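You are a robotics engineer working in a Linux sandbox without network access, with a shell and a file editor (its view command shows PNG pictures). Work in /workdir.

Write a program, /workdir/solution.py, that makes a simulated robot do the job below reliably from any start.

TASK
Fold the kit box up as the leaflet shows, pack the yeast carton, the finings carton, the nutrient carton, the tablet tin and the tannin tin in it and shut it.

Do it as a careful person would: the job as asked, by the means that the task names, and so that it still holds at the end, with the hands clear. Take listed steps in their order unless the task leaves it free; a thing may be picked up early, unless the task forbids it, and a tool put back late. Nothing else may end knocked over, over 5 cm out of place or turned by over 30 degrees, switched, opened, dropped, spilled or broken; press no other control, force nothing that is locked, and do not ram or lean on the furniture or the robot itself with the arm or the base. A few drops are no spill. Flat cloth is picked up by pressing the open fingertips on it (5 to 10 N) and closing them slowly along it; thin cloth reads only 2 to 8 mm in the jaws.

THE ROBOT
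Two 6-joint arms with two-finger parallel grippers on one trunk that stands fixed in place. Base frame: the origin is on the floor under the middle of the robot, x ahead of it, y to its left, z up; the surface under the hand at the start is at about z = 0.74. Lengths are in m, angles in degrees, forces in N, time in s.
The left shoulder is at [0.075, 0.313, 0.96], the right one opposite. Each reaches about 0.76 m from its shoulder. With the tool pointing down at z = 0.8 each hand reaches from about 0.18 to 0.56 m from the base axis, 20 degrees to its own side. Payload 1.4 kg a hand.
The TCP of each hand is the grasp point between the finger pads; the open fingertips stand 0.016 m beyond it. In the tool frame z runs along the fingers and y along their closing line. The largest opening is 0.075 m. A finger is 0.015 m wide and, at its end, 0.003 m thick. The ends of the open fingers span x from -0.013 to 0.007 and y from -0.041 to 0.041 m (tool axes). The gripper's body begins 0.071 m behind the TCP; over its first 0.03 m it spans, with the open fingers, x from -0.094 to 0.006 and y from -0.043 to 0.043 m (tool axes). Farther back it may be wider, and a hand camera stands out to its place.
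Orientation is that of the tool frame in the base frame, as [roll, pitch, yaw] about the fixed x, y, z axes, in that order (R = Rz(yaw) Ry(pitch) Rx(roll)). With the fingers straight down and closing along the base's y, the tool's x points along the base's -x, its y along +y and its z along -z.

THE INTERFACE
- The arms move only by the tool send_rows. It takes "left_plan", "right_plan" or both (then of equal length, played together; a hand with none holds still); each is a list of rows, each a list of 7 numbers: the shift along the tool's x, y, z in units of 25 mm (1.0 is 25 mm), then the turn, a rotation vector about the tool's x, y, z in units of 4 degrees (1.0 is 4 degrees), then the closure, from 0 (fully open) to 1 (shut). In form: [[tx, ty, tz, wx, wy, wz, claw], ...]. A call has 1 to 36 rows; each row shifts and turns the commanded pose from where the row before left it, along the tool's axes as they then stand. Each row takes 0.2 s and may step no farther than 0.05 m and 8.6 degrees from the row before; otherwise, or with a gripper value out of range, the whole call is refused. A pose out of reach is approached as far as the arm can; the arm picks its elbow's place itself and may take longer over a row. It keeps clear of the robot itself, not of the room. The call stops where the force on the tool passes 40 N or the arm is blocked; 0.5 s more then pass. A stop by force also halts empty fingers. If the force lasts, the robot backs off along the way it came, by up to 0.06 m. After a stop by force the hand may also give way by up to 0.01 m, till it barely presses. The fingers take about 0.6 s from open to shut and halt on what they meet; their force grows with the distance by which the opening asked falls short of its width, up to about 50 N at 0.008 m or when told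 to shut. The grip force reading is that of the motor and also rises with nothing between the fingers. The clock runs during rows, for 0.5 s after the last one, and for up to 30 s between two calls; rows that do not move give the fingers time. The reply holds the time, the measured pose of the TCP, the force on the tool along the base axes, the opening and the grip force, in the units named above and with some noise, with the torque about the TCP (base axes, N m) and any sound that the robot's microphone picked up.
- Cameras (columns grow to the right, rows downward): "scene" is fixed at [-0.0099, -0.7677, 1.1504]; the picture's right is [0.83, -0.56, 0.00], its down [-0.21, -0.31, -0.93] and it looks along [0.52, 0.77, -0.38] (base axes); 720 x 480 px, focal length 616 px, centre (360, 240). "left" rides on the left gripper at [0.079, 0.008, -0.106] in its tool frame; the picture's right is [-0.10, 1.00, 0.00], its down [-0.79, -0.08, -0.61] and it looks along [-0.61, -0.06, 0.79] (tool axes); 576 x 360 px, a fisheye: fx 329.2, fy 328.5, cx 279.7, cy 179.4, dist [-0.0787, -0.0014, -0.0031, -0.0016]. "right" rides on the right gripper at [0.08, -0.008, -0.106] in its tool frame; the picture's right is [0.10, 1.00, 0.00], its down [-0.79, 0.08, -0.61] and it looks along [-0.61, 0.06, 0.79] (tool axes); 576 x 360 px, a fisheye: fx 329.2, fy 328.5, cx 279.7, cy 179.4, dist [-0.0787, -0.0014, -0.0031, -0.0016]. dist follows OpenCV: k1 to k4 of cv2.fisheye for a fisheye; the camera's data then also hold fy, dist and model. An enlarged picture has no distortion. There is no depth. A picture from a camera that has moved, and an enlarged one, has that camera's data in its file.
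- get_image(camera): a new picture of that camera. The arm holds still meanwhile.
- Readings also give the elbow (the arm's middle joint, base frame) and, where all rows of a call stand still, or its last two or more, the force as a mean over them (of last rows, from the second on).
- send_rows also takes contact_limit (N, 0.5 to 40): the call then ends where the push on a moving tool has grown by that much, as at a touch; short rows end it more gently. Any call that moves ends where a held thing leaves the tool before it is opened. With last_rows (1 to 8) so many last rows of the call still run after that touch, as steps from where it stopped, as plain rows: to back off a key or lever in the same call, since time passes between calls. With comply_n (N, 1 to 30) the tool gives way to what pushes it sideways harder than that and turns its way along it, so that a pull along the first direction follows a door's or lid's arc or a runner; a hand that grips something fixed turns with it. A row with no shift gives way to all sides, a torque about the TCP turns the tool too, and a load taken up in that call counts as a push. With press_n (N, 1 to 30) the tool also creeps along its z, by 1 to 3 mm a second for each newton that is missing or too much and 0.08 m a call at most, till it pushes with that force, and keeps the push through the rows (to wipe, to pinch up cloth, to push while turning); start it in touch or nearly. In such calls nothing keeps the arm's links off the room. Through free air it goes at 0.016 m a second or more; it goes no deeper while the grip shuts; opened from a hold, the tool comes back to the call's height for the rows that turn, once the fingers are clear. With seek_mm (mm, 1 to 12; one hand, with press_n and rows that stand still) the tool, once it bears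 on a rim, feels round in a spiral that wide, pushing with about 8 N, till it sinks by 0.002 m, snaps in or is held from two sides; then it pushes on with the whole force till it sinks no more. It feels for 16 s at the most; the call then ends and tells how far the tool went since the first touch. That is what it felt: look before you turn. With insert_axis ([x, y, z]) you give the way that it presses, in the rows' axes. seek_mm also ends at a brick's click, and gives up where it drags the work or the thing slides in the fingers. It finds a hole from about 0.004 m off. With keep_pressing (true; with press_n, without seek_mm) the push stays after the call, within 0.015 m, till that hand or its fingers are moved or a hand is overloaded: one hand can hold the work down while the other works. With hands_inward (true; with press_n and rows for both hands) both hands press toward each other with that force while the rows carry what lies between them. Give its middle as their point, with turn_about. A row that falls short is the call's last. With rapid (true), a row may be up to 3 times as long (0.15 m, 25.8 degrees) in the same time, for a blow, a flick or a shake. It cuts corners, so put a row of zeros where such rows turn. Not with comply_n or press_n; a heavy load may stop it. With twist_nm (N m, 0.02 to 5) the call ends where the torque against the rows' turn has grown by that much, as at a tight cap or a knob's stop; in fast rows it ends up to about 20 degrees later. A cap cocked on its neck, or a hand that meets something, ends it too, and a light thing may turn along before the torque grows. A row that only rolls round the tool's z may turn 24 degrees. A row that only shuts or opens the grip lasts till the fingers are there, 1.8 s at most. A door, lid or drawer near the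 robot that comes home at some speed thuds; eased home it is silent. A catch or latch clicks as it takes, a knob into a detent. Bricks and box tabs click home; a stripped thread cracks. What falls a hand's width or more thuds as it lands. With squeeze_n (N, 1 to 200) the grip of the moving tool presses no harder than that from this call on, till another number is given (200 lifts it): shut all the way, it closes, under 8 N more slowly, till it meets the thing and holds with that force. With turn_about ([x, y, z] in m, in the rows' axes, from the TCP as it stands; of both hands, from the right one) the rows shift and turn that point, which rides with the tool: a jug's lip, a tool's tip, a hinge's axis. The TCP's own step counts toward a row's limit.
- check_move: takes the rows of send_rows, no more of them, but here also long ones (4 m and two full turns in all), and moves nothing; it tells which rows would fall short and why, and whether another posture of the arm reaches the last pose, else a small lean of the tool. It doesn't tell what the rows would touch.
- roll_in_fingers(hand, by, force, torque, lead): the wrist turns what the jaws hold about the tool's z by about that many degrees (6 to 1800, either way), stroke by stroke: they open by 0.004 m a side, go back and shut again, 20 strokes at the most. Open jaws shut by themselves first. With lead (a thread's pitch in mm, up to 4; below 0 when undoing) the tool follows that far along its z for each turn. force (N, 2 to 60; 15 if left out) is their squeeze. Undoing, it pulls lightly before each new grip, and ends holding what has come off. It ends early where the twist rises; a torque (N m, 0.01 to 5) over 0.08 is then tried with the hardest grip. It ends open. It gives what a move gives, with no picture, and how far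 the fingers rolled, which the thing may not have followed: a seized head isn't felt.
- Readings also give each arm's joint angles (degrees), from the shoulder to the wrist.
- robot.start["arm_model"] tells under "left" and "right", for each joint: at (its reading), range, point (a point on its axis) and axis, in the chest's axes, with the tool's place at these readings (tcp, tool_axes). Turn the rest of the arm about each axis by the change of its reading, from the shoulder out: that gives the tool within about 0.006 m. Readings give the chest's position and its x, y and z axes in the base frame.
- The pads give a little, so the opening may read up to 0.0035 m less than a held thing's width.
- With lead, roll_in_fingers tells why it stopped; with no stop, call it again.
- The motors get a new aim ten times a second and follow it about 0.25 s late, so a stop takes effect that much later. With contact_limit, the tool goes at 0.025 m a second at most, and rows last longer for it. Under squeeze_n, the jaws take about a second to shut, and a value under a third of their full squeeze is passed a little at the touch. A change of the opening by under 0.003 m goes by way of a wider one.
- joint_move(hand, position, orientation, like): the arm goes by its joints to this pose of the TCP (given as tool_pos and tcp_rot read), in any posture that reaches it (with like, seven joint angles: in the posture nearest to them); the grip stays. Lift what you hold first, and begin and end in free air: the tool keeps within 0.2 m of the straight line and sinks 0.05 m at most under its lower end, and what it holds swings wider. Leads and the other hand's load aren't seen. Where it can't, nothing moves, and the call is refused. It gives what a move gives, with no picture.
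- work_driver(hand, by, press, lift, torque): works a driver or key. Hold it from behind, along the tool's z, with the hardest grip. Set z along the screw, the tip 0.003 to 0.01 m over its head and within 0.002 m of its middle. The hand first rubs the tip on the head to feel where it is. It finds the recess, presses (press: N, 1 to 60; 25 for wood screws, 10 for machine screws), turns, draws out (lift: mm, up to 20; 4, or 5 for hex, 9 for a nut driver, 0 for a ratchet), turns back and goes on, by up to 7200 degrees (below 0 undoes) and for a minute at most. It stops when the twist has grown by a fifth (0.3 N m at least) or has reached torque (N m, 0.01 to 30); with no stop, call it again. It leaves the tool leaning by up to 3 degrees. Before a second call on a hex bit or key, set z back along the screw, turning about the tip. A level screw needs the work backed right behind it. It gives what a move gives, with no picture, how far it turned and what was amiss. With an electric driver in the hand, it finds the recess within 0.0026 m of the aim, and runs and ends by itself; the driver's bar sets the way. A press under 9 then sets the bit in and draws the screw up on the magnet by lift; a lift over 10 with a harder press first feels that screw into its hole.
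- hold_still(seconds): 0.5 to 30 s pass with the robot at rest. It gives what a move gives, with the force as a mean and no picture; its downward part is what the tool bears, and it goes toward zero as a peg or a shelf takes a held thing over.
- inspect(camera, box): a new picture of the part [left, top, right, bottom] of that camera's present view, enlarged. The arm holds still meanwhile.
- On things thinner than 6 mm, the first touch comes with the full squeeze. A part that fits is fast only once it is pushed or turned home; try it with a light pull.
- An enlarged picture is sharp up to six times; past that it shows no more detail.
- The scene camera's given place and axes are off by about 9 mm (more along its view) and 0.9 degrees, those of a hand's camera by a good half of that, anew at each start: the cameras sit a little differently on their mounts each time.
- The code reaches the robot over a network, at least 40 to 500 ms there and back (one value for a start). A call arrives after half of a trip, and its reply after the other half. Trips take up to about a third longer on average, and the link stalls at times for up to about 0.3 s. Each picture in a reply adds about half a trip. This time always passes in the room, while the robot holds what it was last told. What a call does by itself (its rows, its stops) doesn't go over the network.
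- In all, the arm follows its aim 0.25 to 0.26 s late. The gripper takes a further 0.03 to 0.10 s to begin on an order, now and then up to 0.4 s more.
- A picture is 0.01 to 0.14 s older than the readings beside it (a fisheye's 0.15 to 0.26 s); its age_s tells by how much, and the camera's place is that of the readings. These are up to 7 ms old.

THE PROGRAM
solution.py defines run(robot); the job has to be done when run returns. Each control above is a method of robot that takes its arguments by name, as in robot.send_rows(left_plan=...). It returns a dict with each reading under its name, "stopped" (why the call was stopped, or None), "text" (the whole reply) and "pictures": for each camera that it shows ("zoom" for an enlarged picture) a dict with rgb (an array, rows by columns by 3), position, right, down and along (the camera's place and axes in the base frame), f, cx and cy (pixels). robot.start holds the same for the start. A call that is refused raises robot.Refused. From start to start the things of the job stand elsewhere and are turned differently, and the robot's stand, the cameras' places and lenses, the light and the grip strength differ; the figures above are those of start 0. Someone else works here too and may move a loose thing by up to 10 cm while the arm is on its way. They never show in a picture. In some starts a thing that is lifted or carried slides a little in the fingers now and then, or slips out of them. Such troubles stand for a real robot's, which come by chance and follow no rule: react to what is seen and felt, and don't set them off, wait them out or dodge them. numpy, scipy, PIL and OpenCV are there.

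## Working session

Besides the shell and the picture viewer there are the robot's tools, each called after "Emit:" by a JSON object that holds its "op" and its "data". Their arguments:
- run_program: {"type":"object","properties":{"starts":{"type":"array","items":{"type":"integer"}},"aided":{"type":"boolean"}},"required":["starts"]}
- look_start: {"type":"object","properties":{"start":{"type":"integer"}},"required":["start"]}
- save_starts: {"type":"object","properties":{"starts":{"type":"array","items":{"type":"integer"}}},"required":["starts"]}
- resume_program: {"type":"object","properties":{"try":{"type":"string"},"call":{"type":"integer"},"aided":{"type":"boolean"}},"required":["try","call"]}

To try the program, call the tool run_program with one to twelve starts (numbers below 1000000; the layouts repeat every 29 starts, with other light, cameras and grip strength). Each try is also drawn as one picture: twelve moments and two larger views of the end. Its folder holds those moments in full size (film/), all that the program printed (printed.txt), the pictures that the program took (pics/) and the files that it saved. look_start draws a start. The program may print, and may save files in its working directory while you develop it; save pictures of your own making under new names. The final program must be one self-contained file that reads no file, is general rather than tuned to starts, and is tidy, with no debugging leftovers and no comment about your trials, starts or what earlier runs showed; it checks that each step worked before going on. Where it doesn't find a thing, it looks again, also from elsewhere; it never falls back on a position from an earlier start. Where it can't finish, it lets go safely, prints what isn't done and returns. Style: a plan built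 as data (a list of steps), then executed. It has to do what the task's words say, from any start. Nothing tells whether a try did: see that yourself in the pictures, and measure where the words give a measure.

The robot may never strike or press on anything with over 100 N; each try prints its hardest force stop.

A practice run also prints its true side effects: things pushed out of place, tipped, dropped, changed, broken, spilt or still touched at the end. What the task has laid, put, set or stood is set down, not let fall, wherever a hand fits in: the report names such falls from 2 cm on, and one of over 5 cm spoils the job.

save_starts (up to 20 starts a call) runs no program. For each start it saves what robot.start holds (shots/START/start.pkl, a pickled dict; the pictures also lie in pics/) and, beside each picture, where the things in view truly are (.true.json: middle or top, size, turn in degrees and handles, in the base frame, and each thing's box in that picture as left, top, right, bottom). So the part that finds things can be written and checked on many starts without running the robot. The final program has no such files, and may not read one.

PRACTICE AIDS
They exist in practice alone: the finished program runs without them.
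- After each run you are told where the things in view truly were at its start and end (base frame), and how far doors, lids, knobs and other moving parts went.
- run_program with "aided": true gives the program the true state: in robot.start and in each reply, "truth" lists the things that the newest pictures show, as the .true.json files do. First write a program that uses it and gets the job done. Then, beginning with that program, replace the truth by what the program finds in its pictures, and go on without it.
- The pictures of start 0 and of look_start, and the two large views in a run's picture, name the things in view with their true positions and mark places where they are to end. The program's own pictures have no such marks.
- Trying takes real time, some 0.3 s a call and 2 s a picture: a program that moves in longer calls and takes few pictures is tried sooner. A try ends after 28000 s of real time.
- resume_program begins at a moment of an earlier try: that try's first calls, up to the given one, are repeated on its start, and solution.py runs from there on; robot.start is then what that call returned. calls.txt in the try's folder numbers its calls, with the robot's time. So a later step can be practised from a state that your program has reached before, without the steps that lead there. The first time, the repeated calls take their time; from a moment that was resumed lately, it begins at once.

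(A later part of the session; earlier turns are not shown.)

View /workdir/runs/002_start0/pics/001_zoom.png

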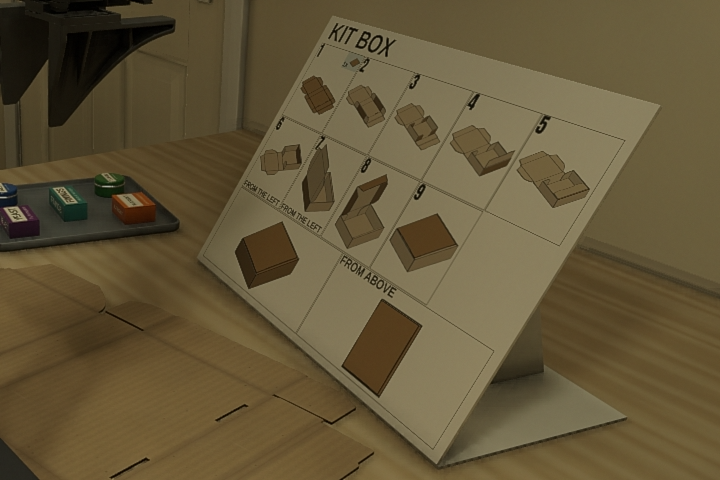

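View /workdir/runs/002_start0/pics/002_zoom.png

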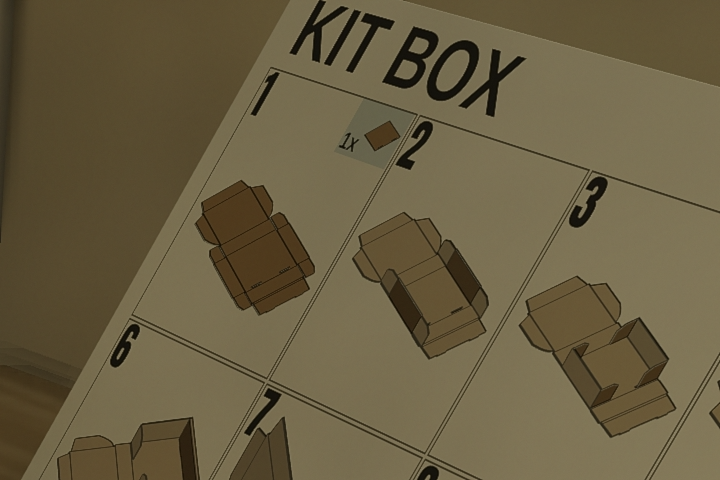

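View /workdir/runs/002_start0/pics/003_zoom.png

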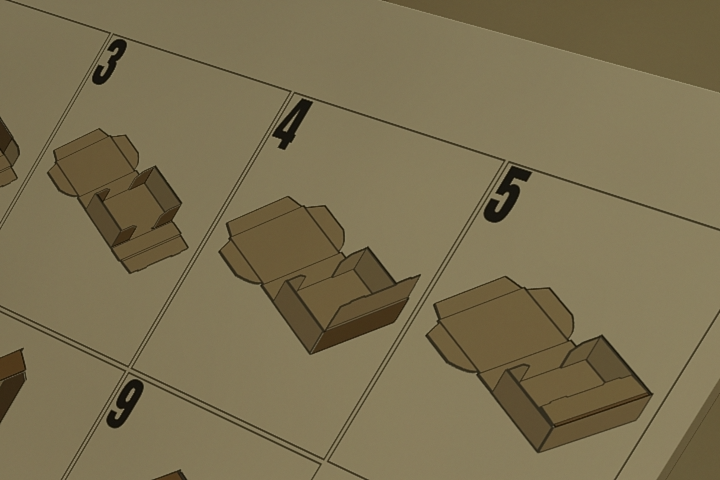

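View /workdir/runs/002_start0/pics/004_zoom.png

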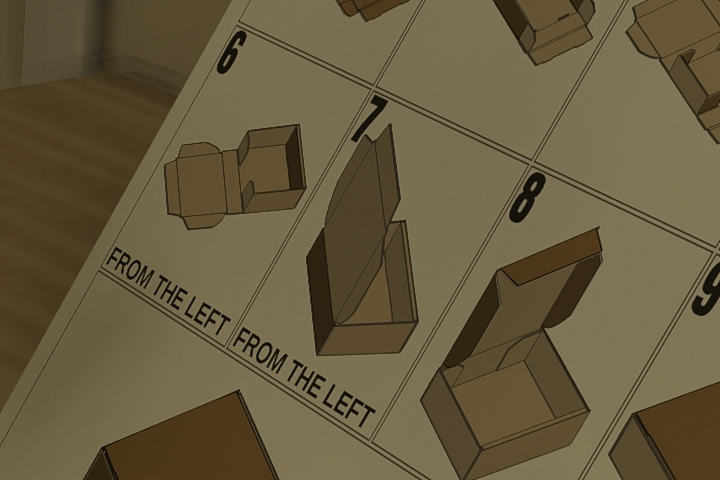

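View /workdir/runs/002_start0/pics/007_zoom.png

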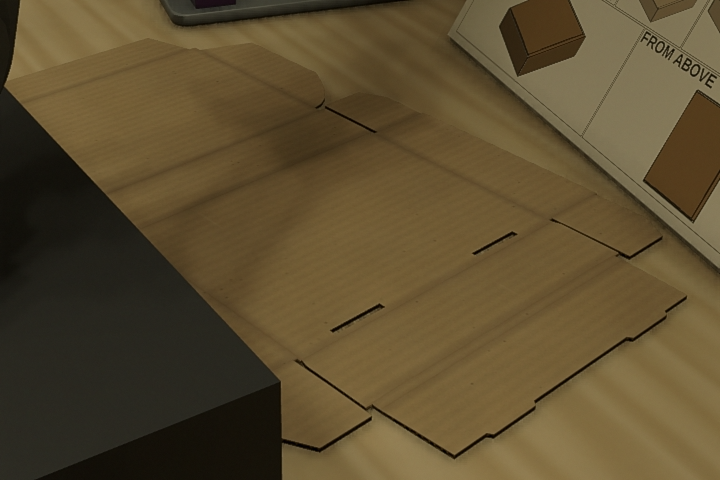

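```bash
cd /workdir; python3 - <<'EOF'
import json,glob,numpy as np,collections
acc=collections.defaultdict(list)
for s in range(20):
    th={}
    for c in ('scene','right','left'):
        for t in json.load(open(f'/workdir/shots/{s}/pics/000_{c}.true.json'))['things']:
            th[t['name']]=t
    b=th['kit box']; y=np.radians(b['yaw']); R=np.array([[np.cos(y),-np.sin(y),0],[np.sin(y),np.cos(y),0],[0,0,1]])
    c=np.array(b['centre'])
    for n,t in th.items():
        if 'pivot' in t:
            acc[n].append(np.r_[R.T@(np.array(t['centre'])-c),R.T@(np.array(t['pivot'])-c),R.T@np.array(t['axis']),t['shut_open'],(R.T@(np.array(t['handles'][0])-c)) if 'handles' in t else [0,0,0]])
        elif n=='kit box inside': acc[n].append(R.T@(np.array(t['top'])-c))
        elif s==1 or n not in acc: acc[n].append([0]); print(t)
np.set_printoptions(precision=4,suppress=True,linewidth=200)
for n,v in acc.items(): print(n,len(v),np.mean(v,0))
EOF
python3 - <<'EOF'
from PIL import Image
ims=[Image.open(f'/workdir/shots/{s}/pics/000_scene.png').resize((480,320)) for s in range(1,13)]
W=Image.new('RGB',(480*4,320*3))
for i,im in enumerate(ims): W.paste(im,((i%4)*480,(i//4)*320))
W.save('/workdir/pics/m1.png')
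EOF
```

```text
{'name': 'kit box', 'centre': [0.34, -0.196, 0.741], 'size': [0.203, 0.163, 0.003], 'yaw': 10.0, 'tilt': 0, 'foot_top_z': [0.74, 0.743], 'box': [-51, 67, 16, 179]}
{'name': 'yeast carton', 'centre': [0.448, 0.194, 0.754], 'size': [0.055, 0.036, 0.02], 'yaw': 77.0, 'tilt': 0, 'foot_top_z': [0.744, 0.764], 'box': [83, 173, 119, 206]}
{'name': 'finings carton', 'centre': [0.528, 0.218, 0.755], 'size': [0.07, 0.03, 0.022], 'yaw': 77.0, 'tilt': 0, 'foot_top_z': [0.744, 0.766], 'box': [106, 212, 145, 240]}
{'name': 'nutrient carton', 'centre': [0.588, 0.16, 0.755], 'size': [0.05, 0.04, 0.022], 'yaw': 77.0, 'tilt': 0, 'foot_top_z': [0.744, 0.766], 'box': [96, 233, 126, 259]}
{'name': 'tablet tin', 'centre': [0.47, 0.285, 0.755], 'size': [0.04, 0.04, 0.022], 'yaw': 77.0, 'tilt': 0, 'foot_top_z': [0.744, 0.766], 'box': [140, 189, 166, 217]}
{'name': 'tannin tin', 'centre': [0.61, 0.251, 0.755], 'size': [0.04, 0.04, 0.022], 'yaw': 77.0, 'tilt': 0, 'foot_top_z': [0.744, 0.766]}
{'name': 'kit box', 'centre': [0.412, -0.04, 0.741], 'size': [0.203, 0.163, 0.003], 'yaw': 179.0, 'tilt': 0, 'foot_top_z': [0.74, 0.743], 'box': [28, 87, 150, 223]}
{'name': 'yeast carton', 'centre': [0.472, 0.225, 0.754], 'size': [0.055, 0.036, 0.02], 'yaw': 170.0, 'tilt': 0, 'foot_top_z': [0.744, 0.764], 'box': [250, 166, 281, 212]}
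{'name': 'finings carton', 'centre': [0.443, 0.303, 0.755], 'size': [0.07, 0.03, 0.022], 'yaw': 170.0, 'tilt': 0, 'foot_top_z': [0.744, 0.766], 'box': [310, 136, 345, 194]}
{'name': 'nutrient carton', 'centre': [0.498, 0.367, 0.755], 'size': [0.05, 0.04, 0.022], 'yaw': 170.0, 'tilt': 0, 'foot_top_z': [0.744, 0.766], 'box': [356, 181, 367, 215]}
{'name': 'tablet tin', 'centre': [0.379, 0.242, 0.755], 'size': [0.04, 0.04, 0.022], 'yaw': 170.0, 'tilt': 0, 'foot_top_z': [0.744, 0.766], 'box': [251, 103, 288, 143]}
{'name': 'tannin tin', 'centre': [0.405, 0.384, 0.755], 'size': [0.04, 0.04, 0.022], 'yaw': 170.0, 'tilt': 0, 'foot_top_z': [0.744, 0.766], 'box': [373, 114, 411, 152]}
{'name': 'goods tray', 'centre': [0.443, 0.303, 0.746], 'size': [0.2, 0.23, 0.012], 'yaw': 170.0, 'tilt': 0, 'foot_top_z': [0.74, 0.752], 'box': [231, 79, 431, 227]}
kit box 2 [0.]
yeast carton 2 [0.]
kit box inside 20 [-0.0001  0.0017  0.002 ]
finings carton 2 [0.]
nutrient carton 2 [0.]
tablet tin 2 [0.]
tannin tin 2 [0.]
kit box back wall 19 [ 0.0001  0.1062  0.      0.0002  0.0816  0.      1.0015 -0.0014  0.     90.      0.      0.      0.      0.    ]
kit box lid 3 [ 0.0008  0.2075  0.      0.0006  0.1305  0.      1.002  -0.0045  0.     90.      0.      0.      0.      0.    ]
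kit box left back ear 4 [-0.1258  0.1061  0.     -0.1266  0.0784  0.      1.0013 -0.0031  0.     90.      0.     -0.116   0.127   0.    ]
kit box right back ear 16 [ 0.1262  0.1053  0.      0.1269  0.078   0.      1.0013 -0.0013  0.     90.      0.      0.1221  0.1263  0.    ]
kit box left side 16 [-0.1263  0.0001  0.     -0.1015  0.0002  0.      0.0018  1.0015  0.     90.      0.      0.      0.      0.    ]
kit box left lid wing 3 [-0.1152  0.211   0.     -0.0964  0.2079  0.      0.0045  1.002   0.     90.      0.     -0.1292  0.2222  0.    ]
kit box right side 20 [ 0.1261 -0.0003  0.      0.1014 -0.0002  0.     -0.0015 -1.0016  0.     90.      0.      0.      0.      0.    ]
kit box right lid wing 7 [ 0.1163  0.2102  0.      0.0977  0.2072  0.     -0.0031 -1.0013  0.     90.      0.      0.1306  0.2214  0.    ]
kit box front wall 18 [-0.0002 -0.1063  0.     -0.0003 -0.0817  0.     -1.0016  0.0011  0.     90.      0.      0.      0.      0.    ]
kit box right front ear 17 [ 0.1256 -0.1076  0.      0.1266 -0.0785  0.     -1.0015  0.0009  0.     90.      0.      0.1214 -0.1304  0.    ]
kit box wall top 17 [-0.0002 -0.1342  0.     -0.0003 -0.1306  0.     -1.0015  0.0009  0.     90.      0.      0.      0.      0.    ]
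goods tray 1 [0.]
kit box inner wall 17 [-0.0005 -0.1616  0.     -0.0004 -0.1373  0.     -1.0015  0.0009  0.     90.      0.     -0.0005 -0.1776  0.    ]
kit box left front ear 14 [-0.1262 -0.1073  0.     -0.1269 -0.078   0.     -1.0016  0.0003  0.     90.      0.     -0.1164 -0.13    0.    ]
kit box lid flap 2 [ 0.0012  0.3038  0.      0.0006  0.2837  0.      1.0008 -0.0045  0.     90.      0.      0.0011  0.3168  0.    ]
```

View /workdir/pics/m1.png

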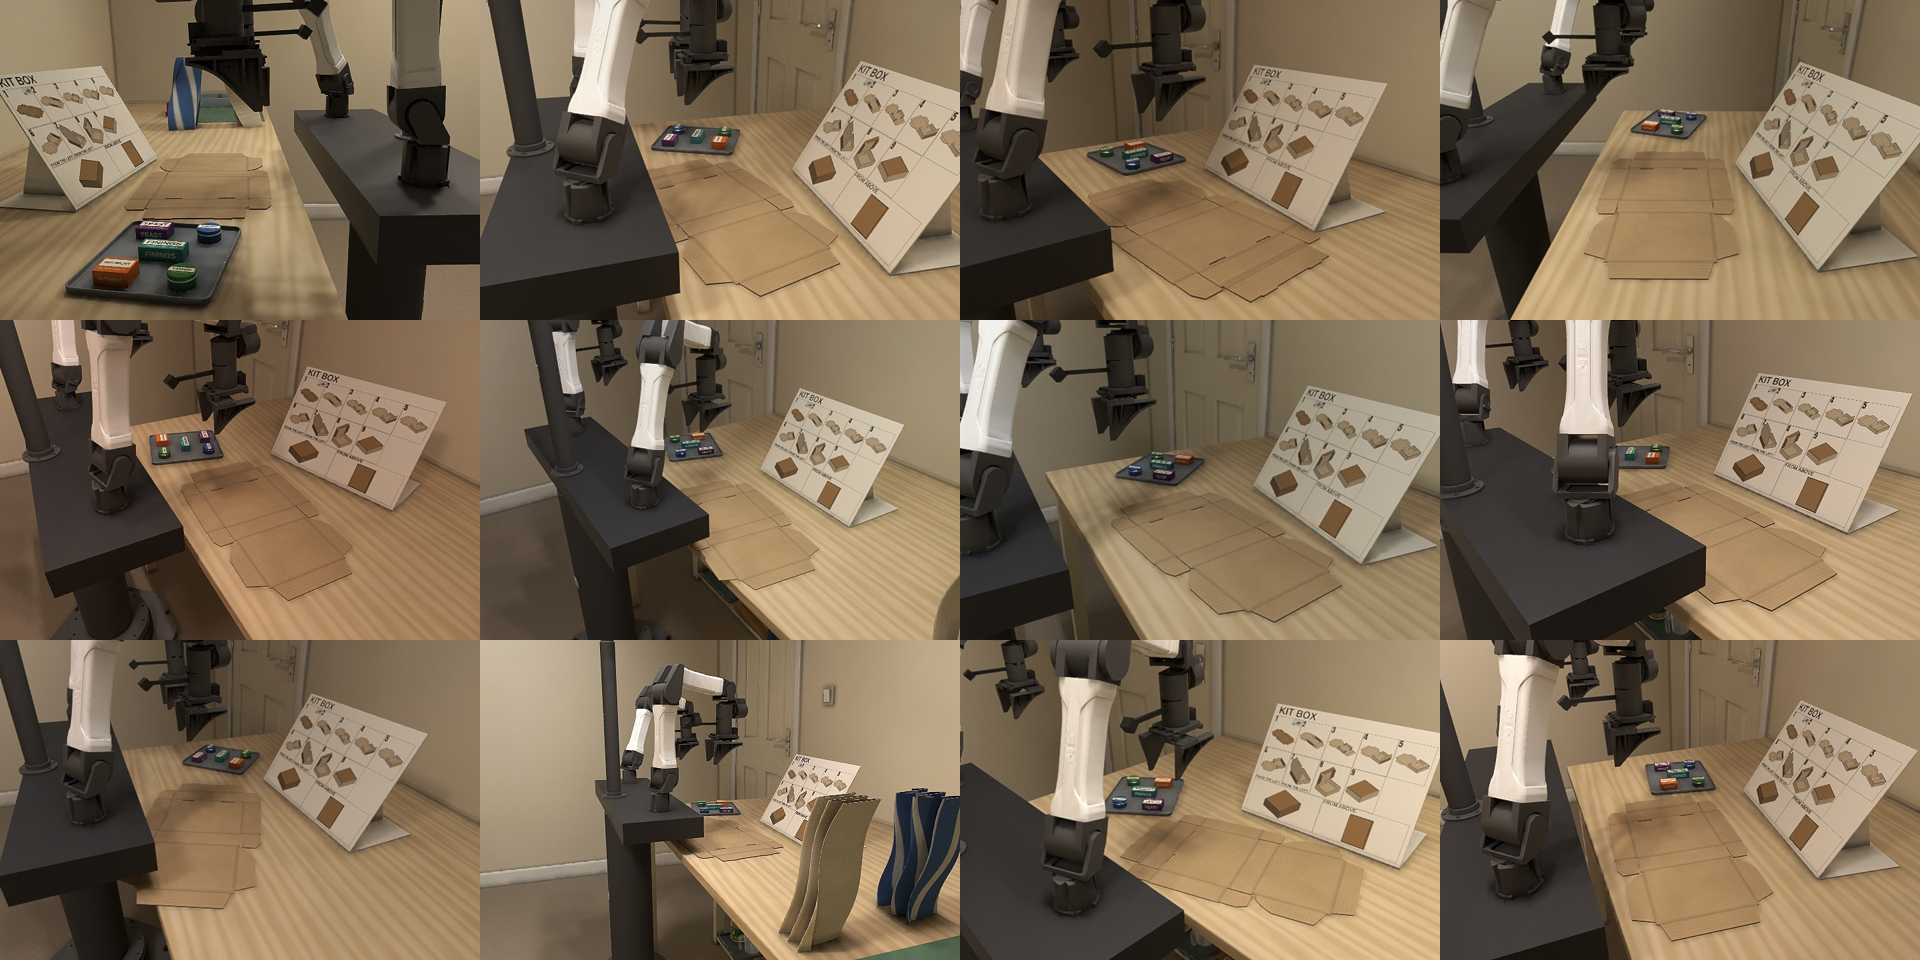

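```bash
cd /workdir; python3 -m pip list 2>/dev/null | head -40; python3 --version; which gcc g++ cc; python3 - <<'EOF'
import cv2,numpy as np
im=cv2.imread('/workdir/runs/002_start0/pics/004_zoom.png'); a=cv2.imread('/workdir/runs/002_start0/pics/005_zoom.png')
cv2.imwrite('/workdir/pics/m2.png',np.clip(np.hstack([im,a])*1.6,0,255).astype(np.uint8))
EOF
```

```text
Python 3.13.15which: no gcc in (/usr/local/sbin:/usr/local/bin:/usr/sbin:/usr/bin:/sbin:/bin)
which: no g++ in (/usr/local/sbin:/usr/local/bin:/usr/sbin:/usr/bin:/sbin:/bin)
which: no cc in (/usr/local/sbin:/usr/local/bin:/usr/sbin:/usr/bin:/sbin:/bin)
```

View /workdir/pics/m2.png

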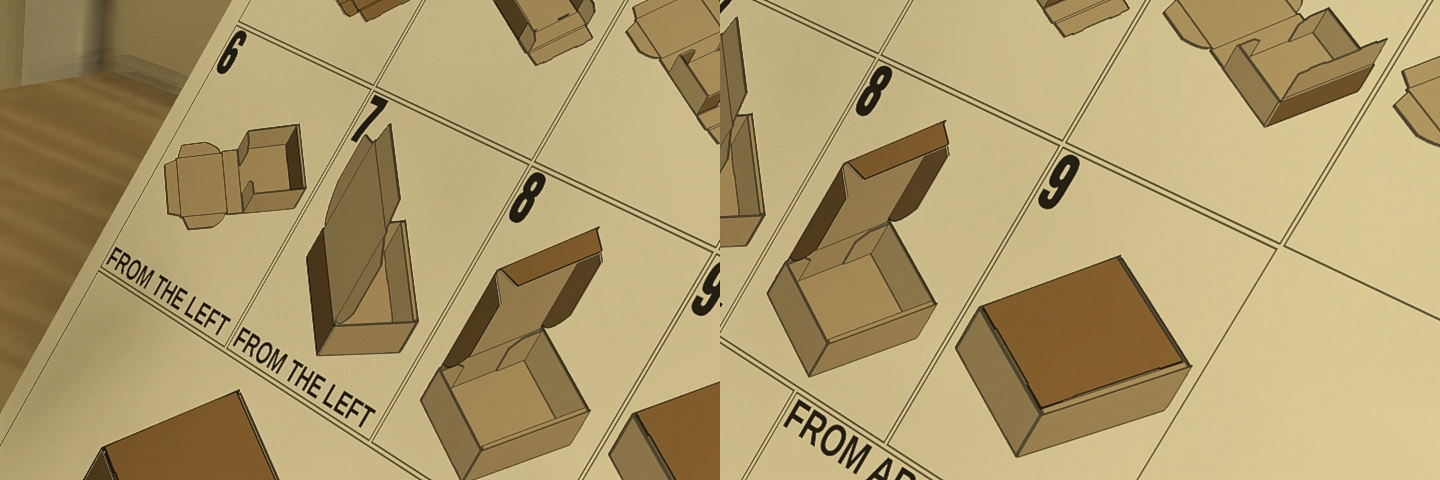

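```bash
mkdir -p /workdir/dev; cd /workdir
cat > solution.py <<'EOF'
import numpy as np, time
def show(tag,r):
    print(tag,r['clock'],r['right_tool_pos'],r['right_tcp_rot'],r['right_ft_force'],r['right_opening'],r['stopped'],list(r.get('pictures',{})))
def run(robot):
    show('s',robot.start)
    Z=[0,0,0,0,0,0,0]
    for i in range(3):
        r=robot.send_rows(right_plan=[Z]); show('z',r)
    print(r['text'])
    r=robot.send_rows(right_plan=[[0,0,1,0,0,0,0]]*4); show('down100',r)
    for i in range(3):
        r=robot.send_rows(right_plan=[Z]); show('z',r)
    r=robot.send_rows(right_plan=[[0,0,0.04,0,0,0,0]]); show('down1',r)
    r=robot.send_rows(right_plan=[[0,0,0.04,0,0,0,0]]); show('down1',r)
    r=robot.send_rows(right_plan=[[0,0,0.04,0,0,0,0]]); show('down1',r)
    r=robot.send_rows(right_plan=[[0,0,-0.04,0,0,0,0]]); show('up1',r)
    r=robot.send_rows(right_plan=[[0,0,-0.04,0,0,0,0]]); show('up1',r)
    r=robot.send_rows(right_plan=[[0,0,-0.04,0,0,0,0]]); show('up1',r)
    for i in range(6):
        r=robot.send_rows(right_plan=[[0,0.08,0,0,0,0,0]]); show('y2',r)
    for i in range(6):
        r=robot.send_rows(right_plan=[[0,-0.08,0,0,0,0,0]]); show('y-2',r)
    print(robot.check_move(right_plan=[[-20,0,0,0,0,0,0]])['text'])
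    def zoom(r):
        p=robot.start['pictures']['scene']; d=np.array(r['right_tool_pos'])+[0.02,0,0.07]-p['position']
        z=d@p['along']; u=p['cx']+p['f']*(d@p['right'])/z; v=p['cy']+p['f']*(d@p['down'])/z; h=p['f']*0.12/z
        robot.inspect(camera='scene',box=[int(max(0,u-1.5*h)),int(max(0,v-h)),int(min(720,u+1.5*h)),int(min(480,v+h))])
    zoom(r)
    r=robot.send_rows(right_plan=[[0,0,0,0,0,-1.875,0]]*12); show('roll',r); zoom(r); print(r['text'])
    r=robot.send_rows(right_plan=[[0,0,0,0,0,0,1]]*5); show('shut',r); zoom(r)
    robot.get_image(camera='right')
    r=robot.send_rows(right_plan=[[0,0,0,0,0,1.875,1]]*24); show('roll',r); zoom(r)
EOF
```

```text
(no output)
```

Emit:
{"op": "run_program", "data": {"starts": [4]}}

```text
start 4: the program ran to its end; ended at 42 s after 34 calls; force stops 0; side effects: none; picture: runs/003_start4/film.png
truly, at the start (base frame, m): kit box middle [0.454, -0.101, 0.741], turned -179.0 degrees; yeast carton middle [0.423, 0.4, 0.754], turned -19.0 degrees; kit box inside top [0.454, -0.103, 0.743], turned -179.0 degrees; finings carton middle [0.44, 0.318, 0.755], turned -19.0 degrees; nutrient carton middle [0.377, 0.263, 0.755], turned -19.0 degrees; tablet tin middle [0.512, 0.37, 0.755], turned -19.0 degrees; tannin tin middle [0.466, 0.233, 0.755], turned -19.0 degrees; kit box right front ear middle [0.326, 0.004, 0.741], turned to -0.0 degrees (shut 90.0, open 0.0); kit box right side middle [0.328, -0.103, 0.741], turned to 0.0 degrees (shut 90.0, open 0.0); kit box front wall middle [0.452, 0.005, 0.741], turned to -0.0 degrees (shut 90.0, open 0.0); kit box wall top middle [0.452, 0.033, 0.741], turned to -0.0 degrees (shut 90.0, open 0.0); kit box right back ear middle [0.33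, -0.209, 0.741], turned to 0.0 degrees (shut 90.0, open 0.0); kit box inner wall middle [0.451, 0.061, 0.741], turned to -0.0 degrees (shut 90.0, open 0.0); kit box back wall middle [0.456, -0.207, 0.741], turned to -0.0 degrees (shut 90.0, open 0.0); kit box right lid wing middle [0.342, -0.313, 0.741], turned to 0.0 degrees (shut 90.0, open 0.0); kit box left front ear middle [0.578, 0.009, 0.741], turned to -0.0 degrees (shut 90.0, open 0.0)
truly, at the end (base frame, m): kit box middle [0.454, -0.101, 0.741], turned -179.0 degrees; yeast carton middle [0.423, 0.4, 0.754], turned -19.0 degrees; kit box inside top [0.454, -0.103, 0.743], turned -179.0 degrees; finings carton middle [0.44, 0.318, 0.755], turned -19.0 degrees; nutrient carton middle [0.377, 0.263, 0.755], turned -19.0 degrees; tablet tin middle [0.512, 0.37, 0.755], turned -19.0 degrees; tannin tin middle [0.466, 0.233, 0.755], turned -19.0 degrees; kit box right front ear middle [0.326, 0.004, 0.741], turned to -0.0 degrees (shut 90.0, open 0.0); kit box right side middle [0.328, -0.103, 0.741], turned to 0.0 degrees (shut 90.0, open 0.0); kit box front wall middle [0.452, 0.005, 0.741], turned to -0.0 degrees (shut 90.0, open 0.0); kit box right back ear middle [0.33, -0.209, 0.741], turned to 0.0 degrees (shut 90.0, open 0.0); kit box wall top middle [0.452, 0.033, 0.741], turned to -0.0 degrees (shut 90.0, open 0.0); kit box inner wall middle [0.451, 0.061, 0.741], turned to -0.0 degrees (shut 90.0, open 0.0); kit box back wall middle [0.456, -0.207, 0.741], turned to -0.0 degrees (shut 90.0, open 0.0); kit box right lid wing middle [0.342, -0.313, 0.741], turned to 0.0 degrees (shut 90.0, open 0.0); kit box left front ear middle [0.578, 0.009, 0.741], turned to -0.0 degrees (shut 90.0, open 0.0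)
truly, parts that move: kit box right front ear turns from 90 (shut) to 0 (open) degrees: -0 at the start, -0 to -0 on the way, -0 at the end; kit box right side turns from 90 (shut) to 0 (open) degrees: 0 at the start, 0 to 0 on the way, 0 at the end; kit box front wall turns from 90 (shut) to 0 (open) degrees: -0 at the start, -0 to -0 on the way, -0 at the end; kit box wall top turns from 90 (shut) to 0 (open) degrees: -0 at the start, -0 to -0 on the way, -0 at the end; kit box right back ear turns from 90 (shut) to 0 (open) degrees: 0 at the start, 0 to 0 on the way, 0 at the end; kit box inner wall turns from 90 (shut) to 0 (open) degrees: -0 at the start, -0 to -0 on the way, -0 at the end; kit box back wall turns from 90 (shut) to 0 (open) degrees: -0 at the start, -0 to -0 on the way, -0 at the end; kit box right lid wing turns from 90 (shut) to 0 (open) degrees: 0 at the start, 0 to 0 on the way, 0 at the end
6, 0.7] 0.075 None []
up1 12.3 [0.2742, -0.0142, 0.859] [179.3, 1.7, -179.0] [0.0, 1.0, 0.5] 0.075 None []
up1 13.4 [0.2742, -0.0144, 0.8589] [179.3, 1.7, -179.0] [-1.2, -1.0, 1.6] 0.075 None []
up1 14.5 [0.2742, -0.0145, 0.8589] [179.4, 1.6, -179.0] [-0.3, -1.1, 0.5] 0.075 None []
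y2 15.6 [0.2738, -0.0146, 0.8578] [179.5, 1.5, -179.0] [-1.2, -1.0, 1.3] 0.075 None []
y2 16.6 [0.273, -0.0147, 0.8555] [179.8, 1.2, -178.9] [-0.7, -1.7, 0.1] 0.075 None []
y2 17.7 [0.273, -0.0139, 0.8552] [179.8, 1.2, -178.9] [-0.9, -2.1, 1.4] 0.075 None []
y2 18.8 [0.2731, -0.0126, 0.8551] [179.8, 1.3, -178.8] [-0.4, -1.9, 0.8] 0.075 None []
y2 19.9 [0.2751, -0.0102, 0.8553] [179.6, 1.4, -178.8] [-1.5, -1.6, 0.5] 0.075 None []
y2 21.0 [0.2758, -0.0085, 0.8552] [179.5, 1.5, -178.7] [-1.6, -2.3, -0.1] 0.075 None []
y-2 22.1 [0.2758, -0.008, 0.8553] [179.4, 1.6, -178.6] [-2.1, -1.8, 0.6] 0.075 None []
y-2 23.2 [0.2763, -0.0081, 0.8554] [179.4, 1.6, -178.7] [-0.4, -0.8, 0.3] 0.075 None []
y-2 24.2 [0.2768, -0.0085, 0.8555] [179.4, 1.6, -178.8] [-0.1, -2.0, 0.9] 0.075 None []
y-2 25.3 [0.2776, -0.0091, 0.8555] [179.4, 1.6, -178.9] [1.0, 0.0, 0.4] 0.075 None []
y-2 26.4 [0.2764, -0.0105, 0.8545] [179.6, 1.4, -178.9] [0.9, 0.9, 0.0] 0.075 None []
y-2 27.5 [0.2744, -0.0135, 0.8522] [-180.0, 1.0, -179.0] [0.9, 1.8, 1.3] 0.075 None []
right hand would fall short: row 1 (row 1: joint 4 at its end (1 is at the shoulder); short by 0.322 m and 0.0 degrees; no clear posture reaches the last pose from here)
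roll 31.7 [0.277, -0.0151, 0.8524] [-178.8, 0.5, -91.6] [0.5, 1.0, 0.2] 0.075 None []
clock: 31.7
left_tool_pos: [0.235, 0.6022, 0.9531]
left_tcp_rot: [178.7, 0.3, -179.0]
left_ft_force: [-0.1, -0.6, 1.0]
left_torque: [0.0, -0.03, 0.01]
left_opening: 0.075
left_finger_force: 0.1
left_joint angles: [-53.9, 21.5, 0.0, 85.0, 72.3, 90.6, -52.9]
left_elbow: [0.127, 0.3928, 1.207]
right_tool_pos: [0.277, -0.0151, 0.8524]
right_tcp_rot: [-178.8, 0.5, -91.6]
right_ft_force: [0.5, 1.0, 0.2]
right_torque: [0.05, -0.01, -0.02]
right_opening: 0.075
right_finger_force: 0.1
right_joint angles: [56.8, 31.0, 0.0, 94.5, 53.4, 90.8, -31.6]
right_elbow: [0.1484, -0.1685, 1.1881]
right joints allow a turn about the tool's z of: [160.0, -80.0]
chest position: [-0.0, 0.0, 0.96]
chest axes: [[1.0, 0.0, 0.0], [0.0, 1.0, 0.0], [0.0, 0.0, 1.0]]
shut 34.6 [0.2776, -0.0152, 0.8523] [-178.8, 0.4, -90.0] [0.3, -0.2, -0.4] 0.0 None []
roll 41.2 [0.2744, -0.0202, 0.8451] [-179.4, 1.1, 110.0] [2.0, 1.2, -0.7] 0.0 None []
```

```bash
cd /workdir; grep -v '^left\|^chest' runs/003_start4/printed.txt | head -22; ls runs/003_start4/pics; python3 - <<'EOF'
import cv2,numpy as np,glob
f=sorted(glob.glob('/workdir/runs/003_start4/pics/*zoom.png'))
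ims=[cv2.resize(cv2.imread(x),(720,480)) for x in f]
g=lambda im:(255*(im/255.)**0.6).astype(np.uint8)
cv2.imwrite('/workdir/pics/m2.png',g(np.vstack([np.hstack(ims[:2]),np.hstack(ims[2:4])])))
EOF
```

```text
s 0.0 [0.2735, -0.0164, 0.9515] [179.9, 1.1, -178.9] [0.3, 0.0, -0.4] 0.075 None ['scene', 'right', 'left']
z 0.9 [0.2734, -0.0163, 0.9515] [179.9, 1.1, -178.9] [0.4, 0.2, -0.2] 0.075 None []
z 2.0 [0.2734, -0.0163, 0.9515] [179.9, 1.1, -178.9] [-0.4, 0.3, -0.2] 0.075 None []
z 3.1 [0.2734, -0.0163, 0.9515] [179.9, 1.1, -178.9] [0.4, -0.7, 0.4] 0.075 None []
clock: 3.1
right_tool_pos: [0.2734, -0.0163, 0.9515]
right_tcp_rot: [179.9, 1.1, -178.9]
right_ft_force: [0.4, -0.7, 0.4]
right_mean force: [-0.07, 0.08, -0.16]
right_torque: [0.01, -0.01, 0.03]
right_opening: 0.075
right_finger_force: 0.0
right_joint angles: [48.2, 24.2, 0.0, 81.4, 73.6, 90.8, 47.1]
right_elbow: [0.1448, -0.2032, 1.1978]
right joints allow a turn about the tool's z of: [70.0, -170.0]
down100 4.8 [0.27, -0.0183, 0.8614] [-179.7, 0.8, -178.9] [-0.4, -0.2, 0.7] 0.075 None []
z 5.9 [0.2733, -0.0145, 0.8607] [179.4, 1.6, -179.0] [0.1, -0.3, 1.1] 0.075 None []
z 7.0 [0.2733, -0.0146, 0.8606] [179.4, 1.6, -179.0] [0.0, 0.5, -0.1] 0.075 None []
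z 8.0 [0.2733, -0.0147, 0.8605] [179.5, 1.6, -179.0] [0.0, -0.3, 1.1] 0.075 None []
down1 9.1 [0.2733, -0.0148, 0.8603] [179.5, 1.5, -179.0] [-0.5, -0.1, -0.6] 0.075 None []
down1 10.2 [0.2737, -0.0147, 0.86] [179.4, 1.6, -179.0] [-0.8, -0.9, 1.3] 0.075 None []
down1 11.3 [0.2741, -0.0142, 0.8591] [179.3, 1.7, -179.0] [0.0, -0.6, 0.7] 0.075 None []
000_left.json
000_left.png
000_right.json
000_right.png
000_scene.json
000_scene.png
032_zoom.json
032_zoom.png
034_zoom.json
034_zoom.png
037_zoom.json
037_zoom.png
038_right.json
038_right.png
041_zoom.json
041_zoom.png
```

View /workdir/pics/m2.png

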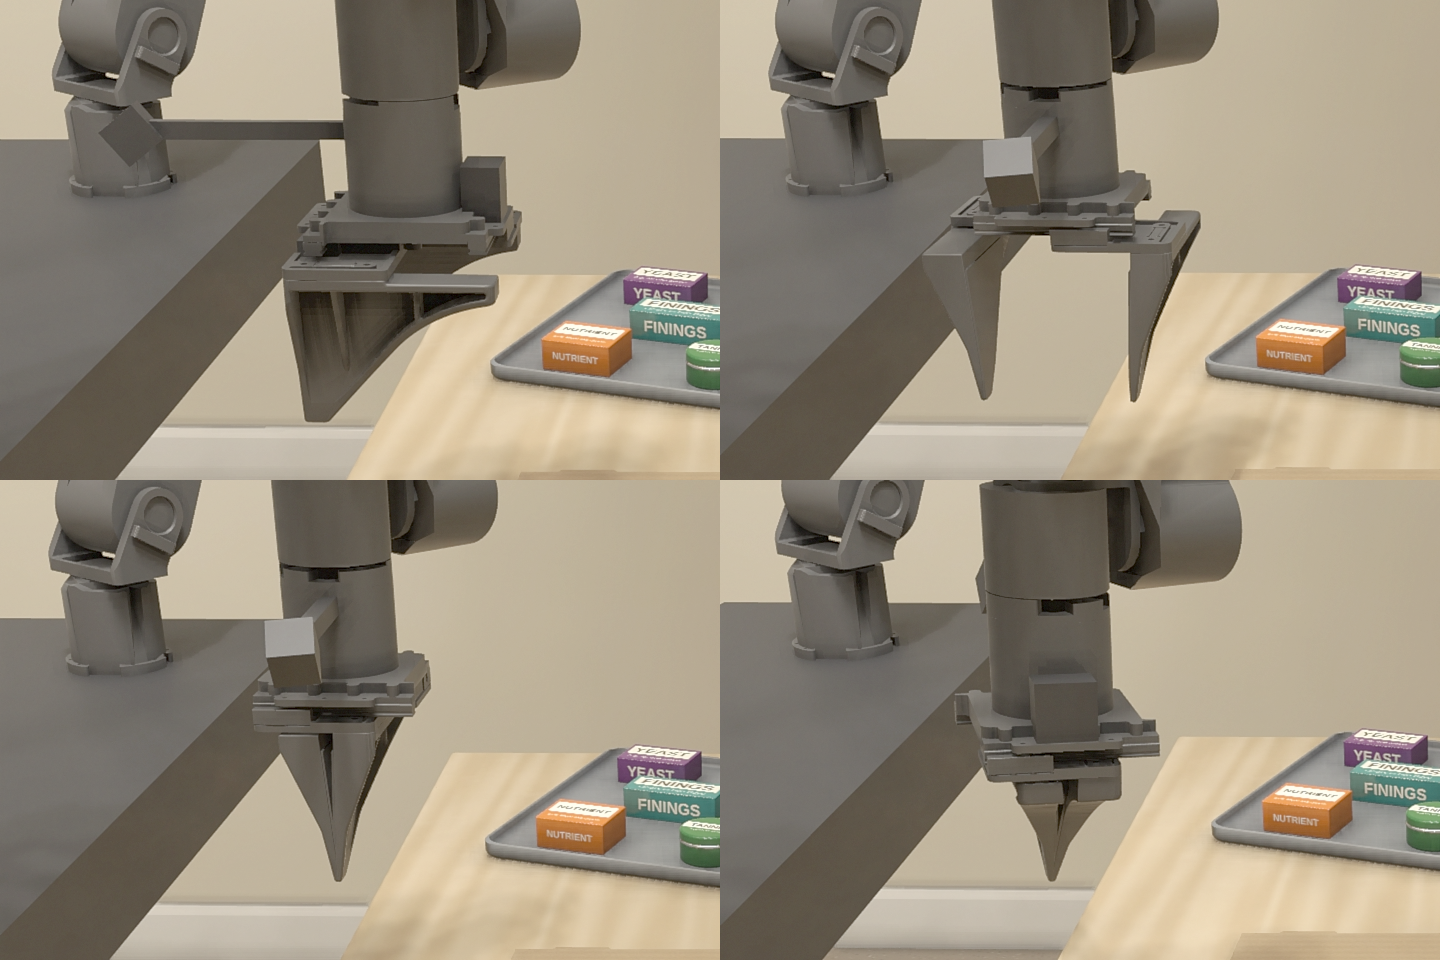

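```bash
cd /workdir/dev; cat > kin.py <<'EOF'
import numpy as np
from scipy.spatial.transform import Rotation


# ---------------------------------------------------------------- geometry
def unit(v):
    v = np.asarray(v, float)
    return v / np.linalg.norm(v)


def skew(v):
    return np.array([[0, -v[2], v[1]], [v[2], 0, -v[0]], [-v[1], v[0], 0]])


def rot(vec):
    """Rotation matrix of a rotation vector (radians)."""
    angle = float(np.sqrt(vec[0] ** 2 + vec[1] ** 2 + vec[2] ** 2))
    if angle < 1e-12:
        return np.eye(3)
    k = skew(np.asarray(vec) / angle)
    return np.eye(3) + np.sin(angle) * k + (1 - np.cos(angle)) * (k @ k)


def rotvec(matrix):
    return Rotation.from_matrix(matrix).as_rotvec()


def turn(axis, degrees):
    return rot(unit(axis) * np.radians(degrees))


def pose(rotation=np.eye(3), position=(0, 0, 0)):
    out = np.eye(4)
    out[:3, :3] = rotation
    out[:3, 3] = position
    return out


def inv(frame):
    return pose(frame[:3, :3].T, -frame[:3, :3].T @ frame[:3, 3])


def apply(frame, points):
    return np.asarray(points, float) @ frame[:3, :3].T + frame[:3, 3]


def about(point, axis, degrees):
    """Motion that turns about a line."""
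    rotation = turn(axis, degrees)
    return pose(rotation, np.asarray(point, float) - rotation @ np.asarray(point, float))


def blend(a, b, share):
    step = rotvec(a[:3, :3].T @ b[:3, :3])
    return pose(a[:3, :3] @ rot(step * share), a[:3, 3] + (b[:3, 3] - a[:3, 3]) * share)


def gap(a, b):
    """Distance (m) and angle (degrees) between two poses."""
    return np.linalg.norm(a[:3, 3] - b[:3, 3]), np.degrees(np.linalg.norm(rotvec(a[:3, :3].T @ b[:3, :3])))


class Chain:
    """Kinematics of one arm, in the base frame; joint angles in radians."""

    def __init__(self, model, chest):
        used = [i for i, axis in enumerate(model['axis']) if np.any(axis)]
        self.used = used
        self.zero = np.radians(model['at'])[used]
        self.low, self.high = np.radians(model['range'])[used].T
        self.points = apply(chest, np.array(model['point'])[used])
        self.axes = np.array([unit(model['axis'][i]) for i in used]) @ chest[:3, :3].T
        axes = Rotation.from_matrix(np.array(model['tool_axes']).T).as_matrix()
        self.tool = chest @ pose(axes, model['tcp'])

    def frames(self, q):
        """The tool's pose, and each joint's point and axis."""
        rotation, shift = np.eye(3), np.zeros(3)
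        points, axes = np.empty((6, 3)), np.empty((6, 3))
        for i in range(6):
            points[i] = rotation @ self.points[i] + shift
            axes[i] = rotation @ self.axes[i]
            rotation = rot(axes[i] * (q[i] - self.zero[i])) @ rotation
            shift = points[i] - rotation @ self.points[i]
        return pose(rotation, shift) @ self.tool, points, axes

    def forward(self, q):
        return self.frames(q)[0]

    def jacobian(self, q):
        tool, points, axes = self.frames(q)
        return tool, np.vstack([np.cross(axes, tool[:3, 3] - points).T, axes.T])

    def solve(self, target, seed, margin=0.0, rounds=30):
        """Joint angles nearest to the target, and how far they miss it (m)."""
        q = np.array(seed, float)
        weight = np.array([1, 1, 1, 0.15, 0.15, 0.15])
        for _ in range(rounds):
            tool, jac = self.jacobian(q)
            miss = weight * np.r_[target[:3, 3] - tool[:3, 3], rotvec(target[:3, :3] @ tool[:3, :3].T)]
            if np.linalg.norm(miss) < 2e-5:
                break
            jac = jac * weight[:, None]
            step = np.linalg.solve(jac.T @ jac + 1e-5 * np.eye(6), jac.T @ miss)
            q = np.clip(q + step * min(1.0, 0.4 / np.abs(step).max()), self.low + margin, self.high - margin)
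        return q, np.linalg.norm(miss)
EOF
cat > dbg.py <<'EOF'

import pickle, time
class Log:
    def __init__(self, robot):
        self.r=robot; self.start=robot.start; self.Refused=robot.Refused; self.items=[]; self.note={}
        self.items.append(('start',{},self.strip(robot.start),{}))
    def strip(self,r):
        o={k:v for k,v in r.items() if k!='pictures'}
        o['pictures']={c:{k:v for k,v in p.items() if k!='rgb'} for c,p in r.get('pictures',{}).items()}
        return o
    def __getattr__(self,n):
        f=getattr(self.r,n)
        def g(**kw):
            r=f(**kw); self.items.append((n,kw,self.strip(r),dict(self.note))); return r
        return g
    def save(self):
        pickle.dump(self.items,open('log.pkl','wb'))
EOF
cat > exp1.py <<'EOF'
DOWN=np.diag([-1.,1,-1])
def read(r,h): return pose(Rotation.from_euler('xyz',r[h+'_tcp_rot'],degrees=True).as_matrix(),r[h+'_tool_pos'])
def run(robot):
    robot=Log(robot); s=robot.start
    chest=pose(np.array(s['chest axes']).T,s['chest position'])
    box=[t for t in s['truth'] if t['name']=='kit box'][0]
    rng=np.random.default_rng(1)
    for h,N in (('right',26),('left',12)):
        ch=Chain(s['arm_model'][h],chest); cmd=read(s,h); q=ch.zero.copy(); home=cmd.copy(); q0=q.copy()
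        def go(qt,grip):
            nonlocal cmd,q
            n=int(max(np.abs(qt-q).max()/np.radians(5),gap(ch.forward(qt),cmd)[0]/0.025,gap(ch.forward(qt),cmd)[1]/6))+1
            rows=[]
            for k in range(1,n+1):
                T=ch.forward(q+(qt-q)*k/n); d=inv(cmd)@T; cmd=T
                rows.append([*(d[:3,3]/0.025),*(np.degrees(rotvec(d[:3,:3]))/4),grip])
            q=qt
            robot.note=dict(hand=h,cmd=cmd.copy(),q=q.copy())
            for i in range(0,n,36): r=robot.send_rows(**{h+'_plan':rows[i:i+36]})
            r=robot.send_rows(**{h+'_plan':[[0,0,0,0,0,0,grip]]*2})
            robot.get_image(camera=h)
        i=0
        for _ in range(5000):
            if i>=N: break
            p=np.array(box['centre'])+[rng.uniform(-.1,.08),rng.uniform(-.12,.12),rng.uniform(.06,.2)]
            if h=='left': p[1]+=0.08
            base=ch.points[0]; az=np.degrees(np.arctan2(p[1]-base[1],p[0]-base[0]))
            R=rot(np.r_[rng.uniform(-.45,.45,2),0])@turn([0,0,1],az+rng.uniform(-100,100))@DOWN
            qt,e=ch.solve(pose(R,p),q0,0.1)
            if e>1e-3: continue
            ok=True
            for k in np.linspace(0,1,12):
                T=ch.forward(q+(qt-q)*k); pts=apply(T,[[0,0,.016],[.09,0,-.106],[-.094,.06,-.055],[-.094,-.06,-.055]])
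                if pts[:,2].min()<0.775 or pts[:,0].max()>box['centre'][0]+0.16 or pts[:,0].min()<0.17: ok=False
            if not ok: continue
            go(qt,0 if i%3 else 1); i+=1
        if h=='right':
            qt=q0.copy(); go(qt,0); qt=qt.copy(); qt[0]=-0.6; go(qt,0)
    robot.save()
EOF
cat kin.py dbg.py exp1.py > ../solution.py
```

```text
(no output)
```

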